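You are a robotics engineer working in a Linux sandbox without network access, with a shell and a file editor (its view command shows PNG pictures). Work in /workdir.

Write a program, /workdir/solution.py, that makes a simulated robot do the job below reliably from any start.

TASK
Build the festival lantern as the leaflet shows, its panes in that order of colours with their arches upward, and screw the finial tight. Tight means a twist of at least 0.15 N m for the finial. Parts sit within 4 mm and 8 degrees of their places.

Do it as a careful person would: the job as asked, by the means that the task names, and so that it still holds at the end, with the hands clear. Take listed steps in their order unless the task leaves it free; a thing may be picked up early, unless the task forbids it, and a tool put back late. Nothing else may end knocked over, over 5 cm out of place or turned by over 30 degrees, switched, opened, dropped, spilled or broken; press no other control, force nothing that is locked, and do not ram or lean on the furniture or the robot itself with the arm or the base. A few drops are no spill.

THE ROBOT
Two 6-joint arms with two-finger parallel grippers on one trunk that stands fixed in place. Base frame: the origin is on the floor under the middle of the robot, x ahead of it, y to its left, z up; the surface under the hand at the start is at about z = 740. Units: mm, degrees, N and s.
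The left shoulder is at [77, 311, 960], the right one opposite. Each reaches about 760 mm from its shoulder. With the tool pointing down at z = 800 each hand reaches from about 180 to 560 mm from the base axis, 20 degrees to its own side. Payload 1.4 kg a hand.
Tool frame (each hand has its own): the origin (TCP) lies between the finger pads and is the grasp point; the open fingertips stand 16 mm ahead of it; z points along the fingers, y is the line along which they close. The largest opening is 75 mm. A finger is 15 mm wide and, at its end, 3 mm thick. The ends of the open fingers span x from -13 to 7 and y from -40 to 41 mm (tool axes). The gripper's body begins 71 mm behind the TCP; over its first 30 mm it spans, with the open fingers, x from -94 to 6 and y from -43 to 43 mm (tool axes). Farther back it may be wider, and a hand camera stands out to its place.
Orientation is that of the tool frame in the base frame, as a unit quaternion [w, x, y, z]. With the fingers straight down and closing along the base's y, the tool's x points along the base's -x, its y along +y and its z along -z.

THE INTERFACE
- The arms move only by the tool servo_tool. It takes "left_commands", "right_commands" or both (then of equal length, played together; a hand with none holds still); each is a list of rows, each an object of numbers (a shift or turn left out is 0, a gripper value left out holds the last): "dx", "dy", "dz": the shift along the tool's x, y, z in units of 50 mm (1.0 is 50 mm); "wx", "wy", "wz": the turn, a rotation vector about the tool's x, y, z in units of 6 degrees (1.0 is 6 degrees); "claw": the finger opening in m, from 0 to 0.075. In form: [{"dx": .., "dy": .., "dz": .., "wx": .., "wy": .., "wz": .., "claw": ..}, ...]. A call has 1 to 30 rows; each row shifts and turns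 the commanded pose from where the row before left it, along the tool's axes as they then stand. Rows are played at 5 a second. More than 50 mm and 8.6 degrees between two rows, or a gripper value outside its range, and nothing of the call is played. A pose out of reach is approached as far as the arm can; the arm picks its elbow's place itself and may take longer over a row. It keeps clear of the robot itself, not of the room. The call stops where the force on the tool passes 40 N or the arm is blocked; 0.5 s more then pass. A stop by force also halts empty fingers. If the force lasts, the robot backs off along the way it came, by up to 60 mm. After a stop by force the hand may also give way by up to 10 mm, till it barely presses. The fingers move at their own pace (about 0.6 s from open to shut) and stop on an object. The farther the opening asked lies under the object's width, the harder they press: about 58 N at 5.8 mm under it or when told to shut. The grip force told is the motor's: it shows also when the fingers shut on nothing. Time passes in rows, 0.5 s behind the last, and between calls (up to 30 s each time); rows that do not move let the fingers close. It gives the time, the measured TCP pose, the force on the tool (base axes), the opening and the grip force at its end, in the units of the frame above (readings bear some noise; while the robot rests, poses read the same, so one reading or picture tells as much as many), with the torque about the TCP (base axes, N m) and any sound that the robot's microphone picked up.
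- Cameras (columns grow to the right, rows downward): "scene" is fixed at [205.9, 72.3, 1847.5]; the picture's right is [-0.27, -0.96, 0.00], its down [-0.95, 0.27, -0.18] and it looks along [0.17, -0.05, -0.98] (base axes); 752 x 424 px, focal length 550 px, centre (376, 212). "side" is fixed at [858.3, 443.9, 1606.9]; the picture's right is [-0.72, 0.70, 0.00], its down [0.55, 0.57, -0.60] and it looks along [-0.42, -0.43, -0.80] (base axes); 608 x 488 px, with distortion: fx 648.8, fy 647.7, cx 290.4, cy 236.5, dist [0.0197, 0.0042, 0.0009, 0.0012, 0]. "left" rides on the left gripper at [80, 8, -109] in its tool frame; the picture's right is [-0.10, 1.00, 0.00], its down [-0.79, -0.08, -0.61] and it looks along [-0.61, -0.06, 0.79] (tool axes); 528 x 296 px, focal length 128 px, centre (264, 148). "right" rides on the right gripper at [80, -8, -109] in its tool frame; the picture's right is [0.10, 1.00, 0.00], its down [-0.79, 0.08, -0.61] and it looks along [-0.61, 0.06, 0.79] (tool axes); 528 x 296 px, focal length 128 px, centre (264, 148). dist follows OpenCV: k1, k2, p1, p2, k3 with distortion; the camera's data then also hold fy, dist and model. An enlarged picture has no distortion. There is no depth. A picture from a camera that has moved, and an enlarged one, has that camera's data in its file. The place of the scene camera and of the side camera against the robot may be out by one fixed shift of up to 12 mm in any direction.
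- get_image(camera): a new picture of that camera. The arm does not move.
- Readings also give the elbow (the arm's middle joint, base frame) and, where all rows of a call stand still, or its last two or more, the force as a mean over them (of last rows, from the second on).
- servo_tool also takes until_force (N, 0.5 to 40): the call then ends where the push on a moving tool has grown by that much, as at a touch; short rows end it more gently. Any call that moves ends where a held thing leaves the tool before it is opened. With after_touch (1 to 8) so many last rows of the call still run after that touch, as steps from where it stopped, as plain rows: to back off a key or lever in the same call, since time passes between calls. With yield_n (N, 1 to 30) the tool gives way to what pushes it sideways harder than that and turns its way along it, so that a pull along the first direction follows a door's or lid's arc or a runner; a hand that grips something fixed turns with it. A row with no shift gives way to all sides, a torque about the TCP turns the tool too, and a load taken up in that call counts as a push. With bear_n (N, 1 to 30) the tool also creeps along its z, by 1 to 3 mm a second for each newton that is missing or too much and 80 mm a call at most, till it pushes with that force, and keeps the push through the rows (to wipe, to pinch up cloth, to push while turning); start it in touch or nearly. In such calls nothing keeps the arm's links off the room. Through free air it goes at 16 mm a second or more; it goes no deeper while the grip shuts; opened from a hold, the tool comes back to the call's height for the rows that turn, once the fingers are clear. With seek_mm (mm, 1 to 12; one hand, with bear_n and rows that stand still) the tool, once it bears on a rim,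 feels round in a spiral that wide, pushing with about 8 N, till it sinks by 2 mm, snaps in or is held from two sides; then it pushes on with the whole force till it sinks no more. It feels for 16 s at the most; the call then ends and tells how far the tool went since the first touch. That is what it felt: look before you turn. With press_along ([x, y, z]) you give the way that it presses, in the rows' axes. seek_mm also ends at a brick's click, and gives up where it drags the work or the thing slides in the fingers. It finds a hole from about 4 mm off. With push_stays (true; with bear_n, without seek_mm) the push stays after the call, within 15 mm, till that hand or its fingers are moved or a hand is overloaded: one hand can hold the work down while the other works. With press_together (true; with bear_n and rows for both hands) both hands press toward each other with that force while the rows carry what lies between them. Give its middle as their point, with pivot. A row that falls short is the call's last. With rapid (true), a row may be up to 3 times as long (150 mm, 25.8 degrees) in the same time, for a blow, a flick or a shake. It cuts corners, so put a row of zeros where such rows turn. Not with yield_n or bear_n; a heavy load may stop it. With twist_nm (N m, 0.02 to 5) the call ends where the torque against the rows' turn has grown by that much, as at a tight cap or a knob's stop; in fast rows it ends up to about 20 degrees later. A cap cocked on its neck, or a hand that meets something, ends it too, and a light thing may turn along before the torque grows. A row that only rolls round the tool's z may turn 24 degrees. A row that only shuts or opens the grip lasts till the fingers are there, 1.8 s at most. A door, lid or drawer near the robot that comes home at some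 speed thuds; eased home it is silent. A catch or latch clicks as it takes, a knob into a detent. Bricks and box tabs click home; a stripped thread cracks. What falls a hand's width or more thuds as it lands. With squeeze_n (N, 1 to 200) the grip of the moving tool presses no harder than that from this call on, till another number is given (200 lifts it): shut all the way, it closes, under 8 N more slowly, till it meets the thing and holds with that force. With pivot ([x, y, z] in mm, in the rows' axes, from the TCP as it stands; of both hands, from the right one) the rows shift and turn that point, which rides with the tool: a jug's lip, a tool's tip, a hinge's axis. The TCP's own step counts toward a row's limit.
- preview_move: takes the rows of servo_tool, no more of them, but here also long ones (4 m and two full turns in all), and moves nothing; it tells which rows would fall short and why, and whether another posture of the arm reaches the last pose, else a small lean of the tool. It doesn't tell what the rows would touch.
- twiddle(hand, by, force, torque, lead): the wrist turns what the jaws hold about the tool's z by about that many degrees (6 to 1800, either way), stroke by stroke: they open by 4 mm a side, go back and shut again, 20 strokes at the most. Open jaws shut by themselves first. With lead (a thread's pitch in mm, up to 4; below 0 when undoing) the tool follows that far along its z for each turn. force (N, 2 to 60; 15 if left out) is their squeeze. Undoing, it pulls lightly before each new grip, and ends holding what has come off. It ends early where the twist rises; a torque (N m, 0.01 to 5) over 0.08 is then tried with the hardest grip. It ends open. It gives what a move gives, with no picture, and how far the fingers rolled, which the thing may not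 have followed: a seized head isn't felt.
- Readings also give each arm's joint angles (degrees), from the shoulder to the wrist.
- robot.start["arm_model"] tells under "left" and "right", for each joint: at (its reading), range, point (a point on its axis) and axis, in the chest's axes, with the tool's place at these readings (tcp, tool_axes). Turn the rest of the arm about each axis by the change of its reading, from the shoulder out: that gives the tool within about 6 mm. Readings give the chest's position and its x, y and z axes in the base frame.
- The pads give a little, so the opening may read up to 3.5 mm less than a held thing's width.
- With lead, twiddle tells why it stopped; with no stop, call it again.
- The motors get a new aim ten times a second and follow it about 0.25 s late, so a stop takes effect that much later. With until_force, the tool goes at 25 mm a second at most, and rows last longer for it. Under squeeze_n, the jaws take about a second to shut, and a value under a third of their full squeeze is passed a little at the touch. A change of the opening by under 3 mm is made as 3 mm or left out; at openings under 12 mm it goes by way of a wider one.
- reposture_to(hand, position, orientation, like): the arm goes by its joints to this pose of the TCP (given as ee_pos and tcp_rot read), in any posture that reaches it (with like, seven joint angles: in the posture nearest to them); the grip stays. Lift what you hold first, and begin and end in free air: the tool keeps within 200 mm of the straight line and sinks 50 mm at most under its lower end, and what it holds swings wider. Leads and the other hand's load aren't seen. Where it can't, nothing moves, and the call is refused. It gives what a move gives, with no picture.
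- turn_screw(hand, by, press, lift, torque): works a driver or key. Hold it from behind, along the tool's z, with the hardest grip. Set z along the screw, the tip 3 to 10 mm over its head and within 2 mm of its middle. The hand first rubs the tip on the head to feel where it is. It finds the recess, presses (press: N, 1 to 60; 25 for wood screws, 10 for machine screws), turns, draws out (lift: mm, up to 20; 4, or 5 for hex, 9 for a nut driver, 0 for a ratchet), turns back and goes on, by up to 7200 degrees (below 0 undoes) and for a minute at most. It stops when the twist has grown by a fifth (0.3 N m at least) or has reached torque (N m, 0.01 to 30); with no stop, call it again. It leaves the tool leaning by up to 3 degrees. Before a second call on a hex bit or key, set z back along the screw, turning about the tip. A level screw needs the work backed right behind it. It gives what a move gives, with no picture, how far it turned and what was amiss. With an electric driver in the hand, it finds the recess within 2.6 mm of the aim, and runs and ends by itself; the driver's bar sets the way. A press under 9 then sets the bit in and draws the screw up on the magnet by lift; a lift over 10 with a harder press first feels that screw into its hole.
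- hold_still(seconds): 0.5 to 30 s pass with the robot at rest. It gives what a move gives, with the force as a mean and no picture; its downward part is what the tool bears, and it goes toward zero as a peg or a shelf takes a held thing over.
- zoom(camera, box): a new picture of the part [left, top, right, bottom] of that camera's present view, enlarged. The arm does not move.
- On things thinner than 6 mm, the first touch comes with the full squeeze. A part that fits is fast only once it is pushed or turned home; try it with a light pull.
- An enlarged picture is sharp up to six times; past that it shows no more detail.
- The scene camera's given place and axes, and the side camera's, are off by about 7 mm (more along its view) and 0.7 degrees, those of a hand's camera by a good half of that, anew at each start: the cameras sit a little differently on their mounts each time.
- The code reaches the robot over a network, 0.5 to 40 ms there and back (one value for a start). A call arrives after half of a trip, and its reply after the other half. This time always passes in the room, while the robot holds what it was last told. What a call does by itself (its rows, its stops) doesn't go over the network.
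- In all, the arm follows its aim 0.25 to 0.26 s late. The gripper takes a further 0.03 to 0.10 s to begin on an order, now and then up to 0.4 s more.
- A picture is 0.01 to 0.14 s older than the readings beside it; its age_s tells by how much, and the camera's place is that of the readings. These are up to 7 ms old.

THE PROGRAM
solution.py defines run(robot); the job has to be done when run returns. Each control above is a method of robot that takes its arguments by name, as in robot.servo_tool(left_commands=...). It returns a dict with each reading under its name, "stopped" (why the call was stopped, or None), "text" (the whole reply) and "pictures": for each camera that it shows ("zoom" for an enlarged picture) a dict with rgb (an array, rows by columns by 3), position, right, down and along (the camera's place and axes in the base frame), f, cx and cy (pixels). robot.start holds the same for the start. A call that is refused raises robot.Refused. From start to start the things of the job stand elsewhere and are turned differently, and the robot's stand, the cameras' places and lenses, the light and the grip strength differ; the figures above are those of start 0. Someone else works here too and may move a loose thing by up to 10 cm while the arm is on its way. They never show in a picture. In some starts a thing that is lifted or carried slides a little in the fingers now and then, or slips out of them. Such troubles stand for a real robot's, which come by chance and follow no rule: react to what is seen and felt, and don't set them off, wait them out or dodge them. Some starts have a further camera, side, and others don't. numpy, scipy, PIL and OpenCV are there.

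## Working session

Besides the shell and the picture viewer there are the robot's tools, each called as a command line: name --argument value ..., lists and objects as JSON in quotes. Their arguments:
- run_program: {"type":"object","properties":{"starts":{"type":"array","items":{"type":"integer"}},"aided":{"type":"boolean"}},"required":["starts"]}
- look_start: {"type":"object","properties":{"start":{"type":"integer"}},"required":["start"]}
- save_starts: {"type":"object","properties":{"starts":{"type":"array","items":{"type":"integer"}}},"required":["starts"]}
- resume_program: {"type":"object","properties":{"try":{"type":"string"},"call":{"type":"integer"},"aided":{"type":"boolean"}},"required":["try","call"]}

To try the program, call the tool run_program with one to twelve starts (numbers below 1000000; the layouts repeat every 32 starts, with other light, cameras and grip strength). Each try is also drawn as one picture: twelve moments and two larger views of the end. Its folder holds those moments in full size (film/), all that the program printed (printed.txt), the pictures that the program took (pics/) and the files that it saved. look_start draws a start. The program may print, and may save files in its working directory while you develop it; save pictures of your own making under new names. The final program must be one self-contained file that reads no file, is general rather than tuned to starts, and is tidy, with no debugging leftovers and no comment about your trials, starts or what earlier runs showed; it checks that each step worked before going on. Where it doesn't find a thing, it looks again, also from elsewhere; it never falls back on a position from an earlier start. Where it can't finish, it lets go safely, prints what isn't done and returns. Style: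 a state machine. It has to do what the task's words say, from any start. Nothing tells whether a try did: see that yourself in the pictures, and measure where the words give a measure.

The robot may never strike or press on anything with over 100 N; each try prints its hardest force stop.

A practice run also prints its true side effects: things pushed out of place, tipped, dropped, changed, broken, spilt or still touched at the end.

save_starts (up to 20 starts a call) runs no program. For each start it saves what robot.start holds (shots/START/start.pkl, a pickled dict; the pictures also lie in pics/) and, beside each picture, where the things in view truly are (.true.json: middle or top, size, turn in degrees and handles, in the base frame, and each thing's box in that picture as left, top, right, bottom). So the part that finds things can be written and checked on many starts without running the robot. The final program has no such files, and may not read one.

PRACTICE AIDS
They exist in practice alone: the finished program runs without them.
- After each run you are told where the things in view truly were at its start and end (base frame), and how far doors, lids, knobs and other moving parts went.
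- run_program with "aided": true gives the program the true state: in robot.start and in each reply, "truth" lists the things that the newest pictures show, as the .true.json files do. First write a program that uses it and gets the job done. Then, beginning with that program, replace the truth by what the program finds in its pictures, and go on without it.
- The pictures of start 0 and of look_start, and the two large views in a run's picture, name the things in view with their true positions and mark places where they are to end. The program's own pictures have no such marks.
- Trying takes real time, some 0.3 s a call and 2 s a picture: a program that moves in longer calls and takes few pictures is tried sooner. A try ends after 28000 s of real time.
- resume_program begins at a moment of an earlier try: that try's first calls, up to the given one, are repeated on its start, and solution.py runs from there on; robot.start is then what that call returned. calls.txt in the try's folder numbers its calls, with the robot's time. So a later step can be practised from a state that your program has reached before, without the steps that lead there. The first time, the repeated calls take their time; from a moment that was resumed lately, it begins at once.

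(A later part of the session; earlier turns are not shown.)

```bash
cd /workdir && cat src/j_plan.py
```

```text
# ---------------------------------------------------------------------------- planning

DOWN = np.diag([-1.0, 1.0, -1.0])   # fingers down, the camera toward the robot


@dataclasses.dataclass(frozen=True, eq=False)
class Grip:
    """A way to hold a part."""
    T: np.ndarray           # the tool's pose in the part's frame
    width: float
    cost: float
    squeeze: float = 30.0
    spare: float = 16.0     # how much wider than the part the fingers open to take it
    scrape: bool = False    # whether the fingertips have to touch the ground


def pinch(point, tilt, pad, spin=0):
    """The tool's pose that puts a place (x, z) of the pads on a point. A positive tilt lowers the camera's side."""
    rotation = turn([0, 0, spin]) @ DOWN @ turn([0, -tilt, 0])
    return pose(point - rotation @ [pad[0], 0, pad[1]], rotation)


@functools.cache
def grips_for(name):
    def fan(point, reach, width, tilts=range(-140, 141, 10), spin=0, cost=0.0, **more):
        point = point * UP if np.isscalar(point) else np.array(point)
        return [Grip(pinch(point, tilt, (0.8, reach), spin), width, cost + min(abs(tilt) / 45, 2) ** 2, **more)
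                for tilt in tilts]

    if name in PANE_COLOURS:
        faces = [grip for aside, tilts in ((0, range(-30, 31, 10)), (8, range(25, 46, 5)), (14, range(40, 56, 5)))
                 for grip in fan((0, aside, 79), 12, 4, tilts, 90, aside / 8, spare=14.0)]
        flat = [Grip(pinch((1.3 * side, 0, height), side * tilt, (6.7 if side * (tilt - 90) > 0 else -5.0, 16)), 47,
                     8 + abs(tilt - 90) / 20 + abs(height - 70) / 15, squeeze=25.0, spare=12.0, scrape=True)
                for side in (1, -1) for tilt in (45, 56, 62, 70, 80, 90, 105, 120, 135) for height in (70, 45, 20)]
        sides = [grip for height, tilts in ((76, range(-135, 136, 15)), (45, (-120, -90, -60, 60, 90, 120)), (15, (-120, -90, 90, 120)))
                 for grip in fan(height, 10, 47, tilts, cost=(76 - height) / 15, squeeze=25.0, spare=12.0)]
        return faces + sides + flat
    return {
        'holder': fan(11, 12, 46, spare=18.0),
        'candle': fan(22, 10, 38, spare=18.0),
        'pillar': fan(74, 6, 14.4) + [grip for height, width, cost in ((76, 14.4, 3), (56, 14.4, 4), (34, 14.4, 6), (20, 14.4, 10),
                                                                       (97, 7.8, 16), (5, 9, 18))
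                                      for grip in fan(height, 13.5, width, range(-140, 141, 14), cost=cost)],
        'ring': [grip for spin in (90, 270) for grip in fan((58.4, 0, 7.5), 13.5, 25.2, range(-45, 46, 5), spin, squeeze=45.0)],
        'dome': fan(63, 12, 17.6, range(-60, 61, 5), squeeze=45.0),
        'bead': fan(8.5, 12.5, 25.2, range(-140, 141, 5)),
        'finial': fan(9, 12.5, 25.5, range(-140, 141, 5), squeeze=40.0),
    }[name]


@functools.cache
def likenesses(name):
    """The turns about its own axis that leave a part looking the same."""
    return np.array([spun(angle) for angle in range(0, 360, 180 if name in PANE_COLOURS else 60 if name == 'ring' else 10)])


class Spot(Body):
    """Where a part rests or is to rest.

    mouth is how far it goes into what takes it, and play how far it can lie off the middle there.
    Each way lists shifts by which it can come and go. swivels tells that closing fingers can turn it to suit them.
    """

    def __init__(self, T, mouth=0.0, play=0.3, parent=None, ways=None, swivels=False):
        super().__init__('spot', (), T, parent)
        self.mouth, self.play, self.slot, self.swivels = mouth, play, ways is not None, swivels
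        self.ways = ways or [[(mouth + 3) * UP, (mouth + 20) * UP]]

    def manners(self, grip, held):
        """The manners to take or leave a part here in a grip: (its offset while held, the fingers' opening, a cost)."""
        opening = grip.width + grip.spare
        if self.slot and self.parent:   # a hand that leans inward reaches a farther slot
            leans = (0, 6, 10, 14, 18) if grip.width < 10 else ()
            return [(pose(rotation=turn([0, -lean, 0])), opening, lean / 2 + 5 * (lean > 0)) for lean in leans]
        manners = [(np.eye(4), opening, 0)]
        if not self.mouth:
            manners += [(pose(height * self.world[2, :3]), grip.width + 8, 8 + 2 * height) for height in (0, 2, 5)[:1 + 2 * held]]
        pad = pose(carry(grip.T, PADS[:3, 3]), self.world[:3, :3].T)
        for skew in (-46, -23, 23, 46) if self.swivels else ():
            span = (grip.width + 22 * abs(math.sin(math.radians(skew)))) / math.cos(math.radians(skew))
            manners.append((pad @ spun(skew) @ inverse(pad), span + 10, 6 + abs(skew) / 4))
        return manners

    def nearest(self, part):
        """The pose in which a part sits here that is nearest to the one it has."""
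        return min(self.world @ likenesses(part.name), key=lambda T: apart(T, part.world)[1])

    def holds(self, part):
        """Whether a part sits here."""
        return (self.mouth > 0 and norm(part.world[:3, 3] - self.world[:3, 3]) < 3.5 + self.play
                and angle_between(part.world[:3, 2], self.world[:3, 2]) < (6 if part.name in PANE_COLOURS else 4))

    def edge_on_from(self, eye):
        """Whether it is a slot whose pane would show only its edge from a place."""
        return self.slot and abs(unit(eye - self.world[:3, 3]) @ self.world[:3, 0]) < 0.28


@dataclasses.dataclass(frozen=True, eq=False)
class Stance:
    """How a hand holds a part at a spot."""
    arm: Arm
    grip: Grip
    spot: Spot
    offset: np.ndarray      # the part's pose in the spot's frame
    opening: float          # how wide the fingers open there
    way: list               # the shifts by which it comes and goes
    home: np.ndarray        # the last shift of the hand, which stands a leaning pane upright
    back: np.ndarray        # the shift by which the open hand comes and goes
    cost: float

    @property
    def seat(self):
        return self.spot.world @ self.offset

    @property
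    def tool(self):
        return self.seat @ self.grip.T


def free_stands(room, part):
    """The stands that would take a part."""
    stands = PILLAR_STANDS if part.name == 'pillar' else PANE_STANDS if part.name in PANE_COLOURS else []
    others = np.concatenate([carry(other.world, other.skin) for other in room.parts if other is not part])
    return [Spot(T, 12) for T in stands if np.linalg.norm(others - T[:3, 3] - 12 * UP, axis=1).min() > 6 + part.half_width]


class Planner:
    """Finds hands, grips and stances for one part, among the other things as they stand."""

    def __init__(self, room, arms, part, lenient=False):
        """A lenient planner uses up the reserve that a strict one leaves for how things truly turn out."""
        self.room, self.arms, self.part = room, arms, part
        self.least_margin, self.least_room = (1.5, -0.7) if lenient else (3.5, 0.5)
        self.obstacles = room.obstacles(part)

    def reachable(self, arm, grip, spot):
        """The stances that the ground and the joints allow, with the cost of their postures; the cheapest first."""
        found = []
        for (offset, opening, extra), way in itertools.product(spot.manners(grip, arm.load is self.part), spot.ways):
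            offsets = offset @ likenesses(self.part.name)
            corners = carry_each(spot.world @ offsets @ grip.T, hand_corners(opening))
            offsets = offsets[(corners[..., 2] - ground(corners)).min(1) > self.least_room - 0.2]
            if not len(offsets):
                continue
            tools = spot.world @ offsets @ grip.T
            home = carry(grip.T, PADS[:3, 3])[2] * (spot.world - spot.world @ offset)[:3, 2] * spot.slot
            shifts = [home, home] + way + [8 * UP] * bool(home.any())
            poses, backs = np.repeat(tools[None], len(shifts), 0), 32 * unit(UP - tools[:, :3, 2])
            poses[..., :3, 3] += np.array(shifts)[:, None]
            poses[1, :, :3, 3] += backs
            joints = arm.joints_for(poses)
            margin = arm.margin(joints).min(0)
            bend = np.abs(joints[0, :, 4] - 90)     # at 90 degrees two of the wrist's axes fall in line
            cost = extra + 30 / np.maximum(margin, 1) + (bend / 45) ** 2 + (bend / 45) ** 8 / 1.5 + (joints[0, :, 5] / 90) ** 2
            cost += 7 * self.room.mishaps_near(tools)
            found += [(Stance(arm, grip, spot, offsets[i], opening, way, home, backs[i], cost[i]), joints[:, i])
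                      for i in np.flatnonzero(margin > self.least_margin)]
        return sorted(found, key=lambda each: each[0].cost)

    def crowding(self, stance, joints):
        """The cost of how near to other things a stance brings the hand."""
        shut, wide = round(stance.grip.width), round(stance.opening)
        checks = [(joints[0], wide), (joints[0], shut), (joints[1], wide)] + [(posture, shut) for posture in joints[2:]]
        least = Room.FAR
        for posture, gap in checks:
            below, around = self.room.clearance(stance.arm, posture, [Bulk.of_hand(gap)], self.obstacles)
            least = min(least, around)
            if min(below + 0.2, least) < self.least_room:
                return np.inf
        return 60 / (least + 1.5) - 60 / (Room.FAR + 1.5)

    def stance(self, arm, grip, spot, limit=np.inf):
        """The cheapest stance of a hand with a grip at a spot; None if there is none under the limit."""
        best = None
        for stance, joints in self.reachable(arm, grip, spot)[:14]:
            if stance.cost >= limit:
                break
            cost = stance.cost + self.crowding(stance, joints)
            if cost < limit:
                best, limit = dataclasses.replace(stance, cost=cost), cost
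        return best

    def holds(self, spot):
        """The best stance at a spot for each hand and grip that has one."""
        stances = [self.stance(arm, grip, spot) for arm in self.arms for grip in grips_for(self.part.name)]
        return sorted(filter(None, stances), key=lambda stance: stance.cost + stance.grip.cost)

    def takes(self, spot):
        """The holds in which the part can be taken from a spot."""
        return [hold for hold in self.holds(spot) if not (hold.grip.scrape and spot.mouth)]

    def link(self, holds, spot, limit=np.inf):
        """The cheapest way to have the part at a spot in one of these holds, as (cost, hold, stance at the spot)."""
        best = (limit, None, None)
        for hold in holds:
            cost = hold.cost + hold.grip.cost
            other = self.stance(hold.arm, hold.grip, spot, best[0] - cost)
            if other:
                best = (cost + other.cost, hold, other)
        return best

    def unhandiness(self, places):
        """How far places on the table are from where both hands work best."""
        return np.abs(places[..., 1]) / 6 + np.abs(places[..., :2] @ self.arms[0].board[0, :2] + self.arms[0].board[0, 3] - 390)

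    def rests(self, as_it_lies=False):
        """Free spots where the part can be set down, the handiest first: level, or else tilted as it lies now."""
        part, stands = self.part, free_stands(self.room, self.part)
        obstacles, places = KDTree(self.obstacles[:, :2]), np.mgrid[-170:110:20, -560:400:20].reshape(2, -1).T
        around = places[:, None] + part.radius * np.array([(-1, -1), (-1, 1), (1, -1), (1, 1)])
        free, chosen = obstacles.query(places)[0] - part.radius, []
        even = (np.ptp(ground(around), axis=1) == 0) & (free > 12 - 0.5 * part.radius)
        for place in places[even][np.argsort((self.unhandiness(places) - 2 * np.minimum(free, 60))[even])]:
            if len(chosen) < 6 and all(norm(place - other) > 60 for other in chosen):
                chosen.append(place)
        rotations = [] if stands else [UPRIGHT]
        if part.world[2, 2] < 0.5 and part.name not in ('ring', 'dome'):
            on_edge = part.name in PANE_COLOURS and abs(part.world[2, 0]) < 0.85
            sides = [LYING, LYING @ turn([0, 0, 90])] if on_edge else [LYING]
            rotations += [turn([0, 0, angle]) @ side for side in sides for angle in range(0, 360, 30)]
        if as_it_lies:
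            stands, rotations = [], [turn([0, 0, angle]) @ part.world[:3, :3] for angle in range(0, 360, 30)]
        poses = [part.resting(place, rotation) for place in chosen for rotation in rotations]
        return stands + [Spot(T) for T in poses if obstacles.query(carry(T, part.skin[::3])[:, :2])[0].min() > 12]

    def transfer(self, takes, goal, direct=True):
        """The next move that brings the part to its goal, at once or by way of a rest: (cost, take, put)."""
        best = self.link(takes, goal) if direct else (np.inf, None, None)
        source = self.part.world
        puts = self.holds(goal) if takes and best[0] > DETOUR else []
        for rest in self.rests() if puts else []:
            if apart(rest.T, source)[0] > 25 or angle_between(rest.T[:3, 2], source[:3, 2]) > 15:
                more, onward, _ = self.link(puts, rest, best[0] - DETOUR / 2 - takes[0].cost)
                cost, take, put = self.link(takes, rest, best[0] - DETOUR / 2 - more) if onward else (0, None, None)
                if take and cost + more + DETOUR / 2 < best[0]:
                    best = (cost + more + DETOUR / 2, take, put)
        return best

    def next_move(self, takes, goal, direct=True):
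        """As transfer; where that finds no way, a move toward a stand, or at least to a handier rest."""
        best = self.transfer(takes, goal, direct)
        if takes and not best[1] and self.part.world[2, 2] < 0.9:
            for stand in free_stands(self.room, self.part)[:3]:
                cost, take, put = self.transfer(takes, stand)
                best = min(best, (cost + 2 * DETOUR, take, put), key=lambda move: move[0])
        for as_it_lies in () if self.part.steady else (False, True):
            for rest in self.rests(as_it_lies) if takes and not best[1] else []:
                cost, take, put = self.link(takes, rest, best[0] - 4 * DETOUR)
                if take and apart(rest.T, self.part.world)[0] > 40:
                    best = (cost + 4 * DETOUR, take, put)
        return best

    def nudges(self):
        """Pushes that shut fingers can give the resting part: (arm, the tool's pose at the start, its shift, the outcome)."""
        part, obstacles, bulks = self.part, KDTree(self.obstacles), [Bulk.of_hand(0)]
        skin = carry(part.world, part.skin)
        leeway = min(3.0, obstacles.query(skin[::3])[0].min()) - 1
        for arm in self.arms * 1200:
            along = polar(1, heading(part.world[:3, 2]) + 90 * RANDOM.integers(4) + RANDOM.uniform(-25, 25))
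            aside = (skin - part.centre) @ np.cross(UP, along)
            band = skin[np.abs(aside - 0.75 * RANDOM.choice(aside)) < 4]
            contact, length = band[(band @ along).argmin()], RANDOM.uniform(20, 75)
            tips = contact + np.outer(np.linspace(-14, length - 6, 5), along)
            tips[:, 2] = ground(tips).max() + 0.5
            azimuth = heading(contact - carry(arm.foot, arm.linkage.root)) + RANDOM.uniform(-60, 60)
            rotation = turn([0, 0, azimuth]) @ DOWN @ turn([0, -RANDOM.uniform(0, 60), 0]) @ turn([0, 0, RANDOM.normal(0, 45)])
            lowest = (hand_corners(0)[:4] @ rotation[2]).min()
            tools = poses_of(tips - (rotation @ [0.8, 0, 16]) * [1, 1, 0] - lowest * UP, rotation)
            joints = arm.joints_for(np.r_[[shifted(tools[0], 32 * unit(UP - rotation[:, 2]))], tools])
            if arm.margin(joints).min() < 4 or contact[2] < tips[0, 2] - 1:
                continue
            poses = pushed(part, contact, length * along)
            if heights(part, poses).min() < -1.5 or obstacles.query(carry_each(poses, part.skin[::3]))[0].min() < leeway:
                continue
            around = [np.r_[self.obstacles, skin]] * 2 + [self.obstacles] * 4
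            rooms = (self.room.clearance(arm, posture, bulks, points) for posture, points in zip(joints, around))
            if all(below > 0 and beside > 2 for below, beside in rooms):
                yield arm, tools[0], tips[-1] - tips[0], part.resting(carry(poses[-1], part.middle), poses[-1, :3, :3])

    def best_nudge(self):
        """The push after which the part is easiest to take, or None."""
        def merit(nudge):
            spot, place = Spot(nudge[-1]), carry(nudge[-1], self.part.middle)
            off_mat = np.maximum(np.r_[MAT_LOW - place[:2], place[:2] - MAT_HIGH] + 30, 0).max()
            free = np.linalg.norm(self.obstacles[:, :2] - place[:2], axis=1).min()
            return 40 * math.sqrt(len(self.holds(spot))) + min(free, 80) - self.unhandiness(place) / 3 - 2 * off_mat

        return max(itertools.islice(self.nudges(), 30), key=merit, default=None)


def pushed(part, contact, shift):
    """The poses through which a resting part slides when a point of it is pushed by a level shift."""
    poses, spread_of_weight = [part.world], 0.55 * part.radius
    for k in range(8):
        centre = carry(poses[-1], part.middle)
        lever = np.cross(UP, contact + shift * k / 8 - centre) / spread_of_weight
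        step = np.linalg.solve(np.eye(3) + np.outer(lever, lever), shift / 8)
        poses.append(spun(math.degrees(lever @ step / spread_of_weight), centre + step) @ pose(-centre) @ poses[-1])
    return np.array(poses[1:])


DETOUR = 32.0       # from this cost on, a rest on the way is considered
ELBOW_ROOM = 140.0  # how far the two arms keep apart, from middle to middle
STROKE_OPENING = 42 # how wide the fingers are when they swing back round the finial


def hand_corners(opening):
    """The corners of a hand that meet the ground first, in the tool's frame."""
    corners = (6.7, opening / 2 + 2.7, 16), (-5, opening / 2 + 2.7, 16), (-98, opening / 2 + 27, -50), (108, 25, -102), (108, 25, -140)
    return np.array([(x, side * y, z) for x, y, z in corners for side in (1, -1)])


def raised(arm, joints, height):
    """The joint angles that put the hand so much higher, leaning outward no more than its reach asks; or None."""
    T = shifted(arm.pose_at(joints), height * UP)
    axis = unit(np.cross(T[:3, 3] - carry(arm.foot, arm.linkage.root), UP))
    options = arm.joints_for(np.array([pose(T[:3, 3], turn(axis * lean) @ T[:3, :3]) for lean in range(0, 70, 2)]))
    enough = np.flatnonzero(arm.margin(options) >= min(5.0, arm.margin(joints)))
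    return options[enough[0]] if len(enough) else None


def divided(arm, a, b, pace):
    """Joint angles from a to b, so close that the hand moves no more than pace from one to the next."""
    poses = [arm.pose_at(joints) for joints in np.linspace(a, b, 7)]
    fastest = max(max(far, 4.2 * angle) for far, angle in map(apart, poses, poses[1:]))
    return list(np.linspace(a, b, math.ceil(6 * fastest / pace + 1e-6) + 1)[1:])


def route(room, arm, goal, gap):
    """A free way for an arm to these joint angles: up, across and down, as a list of joint angles for each row."""
    bulks = [Bulk.of_hand(round(gap))] + ([Bulk.of_load(arm.load)] if arm.load else [])
    obstacles = room.obstacles()

    def clearance(joints):
        return min(room.clearance(arm, joints, bulks, obstacles))

    def ladder(foot):
        rungs = [(foot, clearance(foot))]
        for height in range(20, 260, 20):
            rung = raised(arm, foot, height)
            if rung is None or np.abs(rung - rungs[-1][0]).max() > 30 or clearance(rung) < min(rungs[0][1] - 1.5, 1.0):
                break
            rungs.append((rung, clearance(rung)))
        return rungs

    def grope(rungs):
        """Carries a ladder on by small steps, each to where there is most room."""
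        def merit(rung):
            return rung[1] + 0.3 * arm.pose_at(rung[0])[2, 3] + min(arm.margin(rung[0]), 8)

        for _ in range(24):
            last, room_left = rungs[-1]
            steps = last + RANDOM.normal(0, [0.4, 0.5, 0.8, 1.0, 1.0, 1.0], (24, 6)) * np.clip(room_left / 6, 0.8, 2.5)
            steps = [(joints, clearance(joints)) for joints in steps[arm.margin(steps) > min(3, arm.margin(last))]]
            rungs.append(max(steps + rungs[-1:], key=merit))
        return rungs

    def crossing(up, down, need):
        for i, j in sorted(itertools.product(range(len(up)), range(len(down))), key=sum):
            across = divided(arm, up[i][0], down[j][0], 10.0) if min(up[i][1], down[j][1]) >= need else None
            if across is not None and all(clearance(across[k]) >= need for k in np.argsort(np.arange(len(across)) * 0.618 % 1)):
                legs = [(a[0], b[0], min(a[1], b[1])) for rungs in (up[:i + 1], down[j::-1]) for a, b in zip(rungs, rungs[1:])]
                way = [divided(arm, a, b, np.clip(1.5 * room_left, 7, 22)) for a, b, room_left in legs]
                way.insert(i, [up[i][0]] + divided(arm, up[i][0], down[j][0], 1.5 * need + 5) + [down[j][0]])
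                return sum(way, [])
        return None

    ladders = ladder(arm.joints), ladder(goal)
    for need, groping in (15, False), (8, False), (3, False), (12, True), (3, False):
        way = crossing(*(map(grope, ladders) if groping else ladders), need)
        if way:
            return way
    raise Setback(f'no free way for the {arm.side} arm')


def lookout(room, arm, worker, spot):
    """Joint angles from which an arm's camera sees a spot in the lantern, clear of the arm that works there; or None."""
    home = heading(carry(arm.foot, arm.linkage.root))
    bulks, obstacles = [Bulk.of_hand(75)], room.obstacles()
    for far, aside, tilt in itertools.product((320, 370, 430), (15, 0, 30, 45, 60, -15), (25, 15, 35)):
        azimuth = home - aside * arm.outward
        eye, rotation = polar(far, azimuth, 260), turn([0, 0, azimuth + 180]) @ DOWN @ turn([0, -tilt, 0])
        joints = arm.joints_for(pose(eye - rotation @ arm.eye.body.T[:3, 3], rotation))
        if (arm.margin(joints) > 5 and not spot.edge_on_from(eye) and arm.distance([joints], worker) > ELBOW_ROOM + 30
                and min(room.clearance(arm, joints, bulks, obstacles)) > 20):
            return joints
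    return None


def viewpoints(room, arm, part):
    """Joint angles for up to two looks at a resting part, from sides that differ."""
    target, scene = part.centre, room.scene(part)
    marks = target + np.array([polar(0.6 * part.radius, angle) for angle in range(0, 360, 45)] + [np.zeros(3)])
    home = heading(carry(arm.foot, arm.linkage.root) - target)
    options = []
    for aside, (rise, tilt), far in itertools.product(range(-75, 76, 25), ((70, 5), (55, 15), (55, 30), (42, 30), (42, 45)),
                                                      (0, 60, 140)):
        direction = polar(math.cos(math.radians(rise)), home + aside, math.sin(math.radians(rise)))
        eye = target + (160 + part.radius + far) * direction
        rotation = turn([0, 0, home + aside + 180]) @ DOWN @ turn([0, -tilt, 0])
        tool = pose(eye - rotation @ arm.eye.body.T[:3, 3], rotation)
        joints = arm.joints_for(tool)
        if arm.margin(joints) > 6:
            clear = cast(scene, eye, unit(marks - eye))[0] > np.linalg.norm(marks - eye, axis=1) - 22
            cost = far / 400 + (abs(abs(aside) - 35) + abs(rise - 50)) / 300 + room.mishaps_near(tool) / 2
            options.append((clear.mean() - cost + 0.15 * RANDOM.random(), direction, joints))
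    bulks, obstacles, chosen = [Bulk.of_hand(75)], room.obstacles(), []
    for _, direction, joints in sorted(options, key=lambda option: -option[0]):
        if (len(chosen) < 2 and all(angle_between(direction, other) > 28 for other, _ in chosen)
                and min(room.clearance(arm, joints, bulks, obstacles)) > 20):
            chosen.append((direction, joints))
    return [joints for _, joints in chosen]


def swing_range(room, arm, centre, hold, push):
    """How far a hand can swing to either side about the upright through a point, where it has this hold and push."""
    bulks, obstacles, ends = [Bulk.of_hand(STROKE_OPENING)], room.obstacles(), []
    for sense in (-1, 1):
        ends.append(0)
        for angle in range(0, 67, 6):
            joints = arm.joints_for(spun(sense * angle, centre) @ hold)
            if (arm.margin(joints) < 6 or arm.margin(joints + arm.lead(joints, push)) < 4
                    or min(room.clearance(arm, joints, bulks, obstacles)) < 2):
                break
            ends[-1] = sense * angle
    return ends


def best_strokes(room, arms, centre, push):
    """The hand and the hold that can turn the finial farthest in one stroke, and the two ends of that stroke."""
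    options = []
    for arm, tilt in itertools.product(arms, (50, 45, 55, 40, 60, 65)):
        outward = heading(centre - carry(arm.foot, arm.linkage.root))
        hold = spun(outward) @ pinch(10 * UP, tilt, (0.8, 12.5))
        low, high = swing_range(room, arm, centre, hold, push)
        options.append((min(high - low, 120) - abs(tilt - 50) - 3 * arms.index(arm), arm, hold, low, high))
    return max(options, key=lambda option: option[0])[1:]
```

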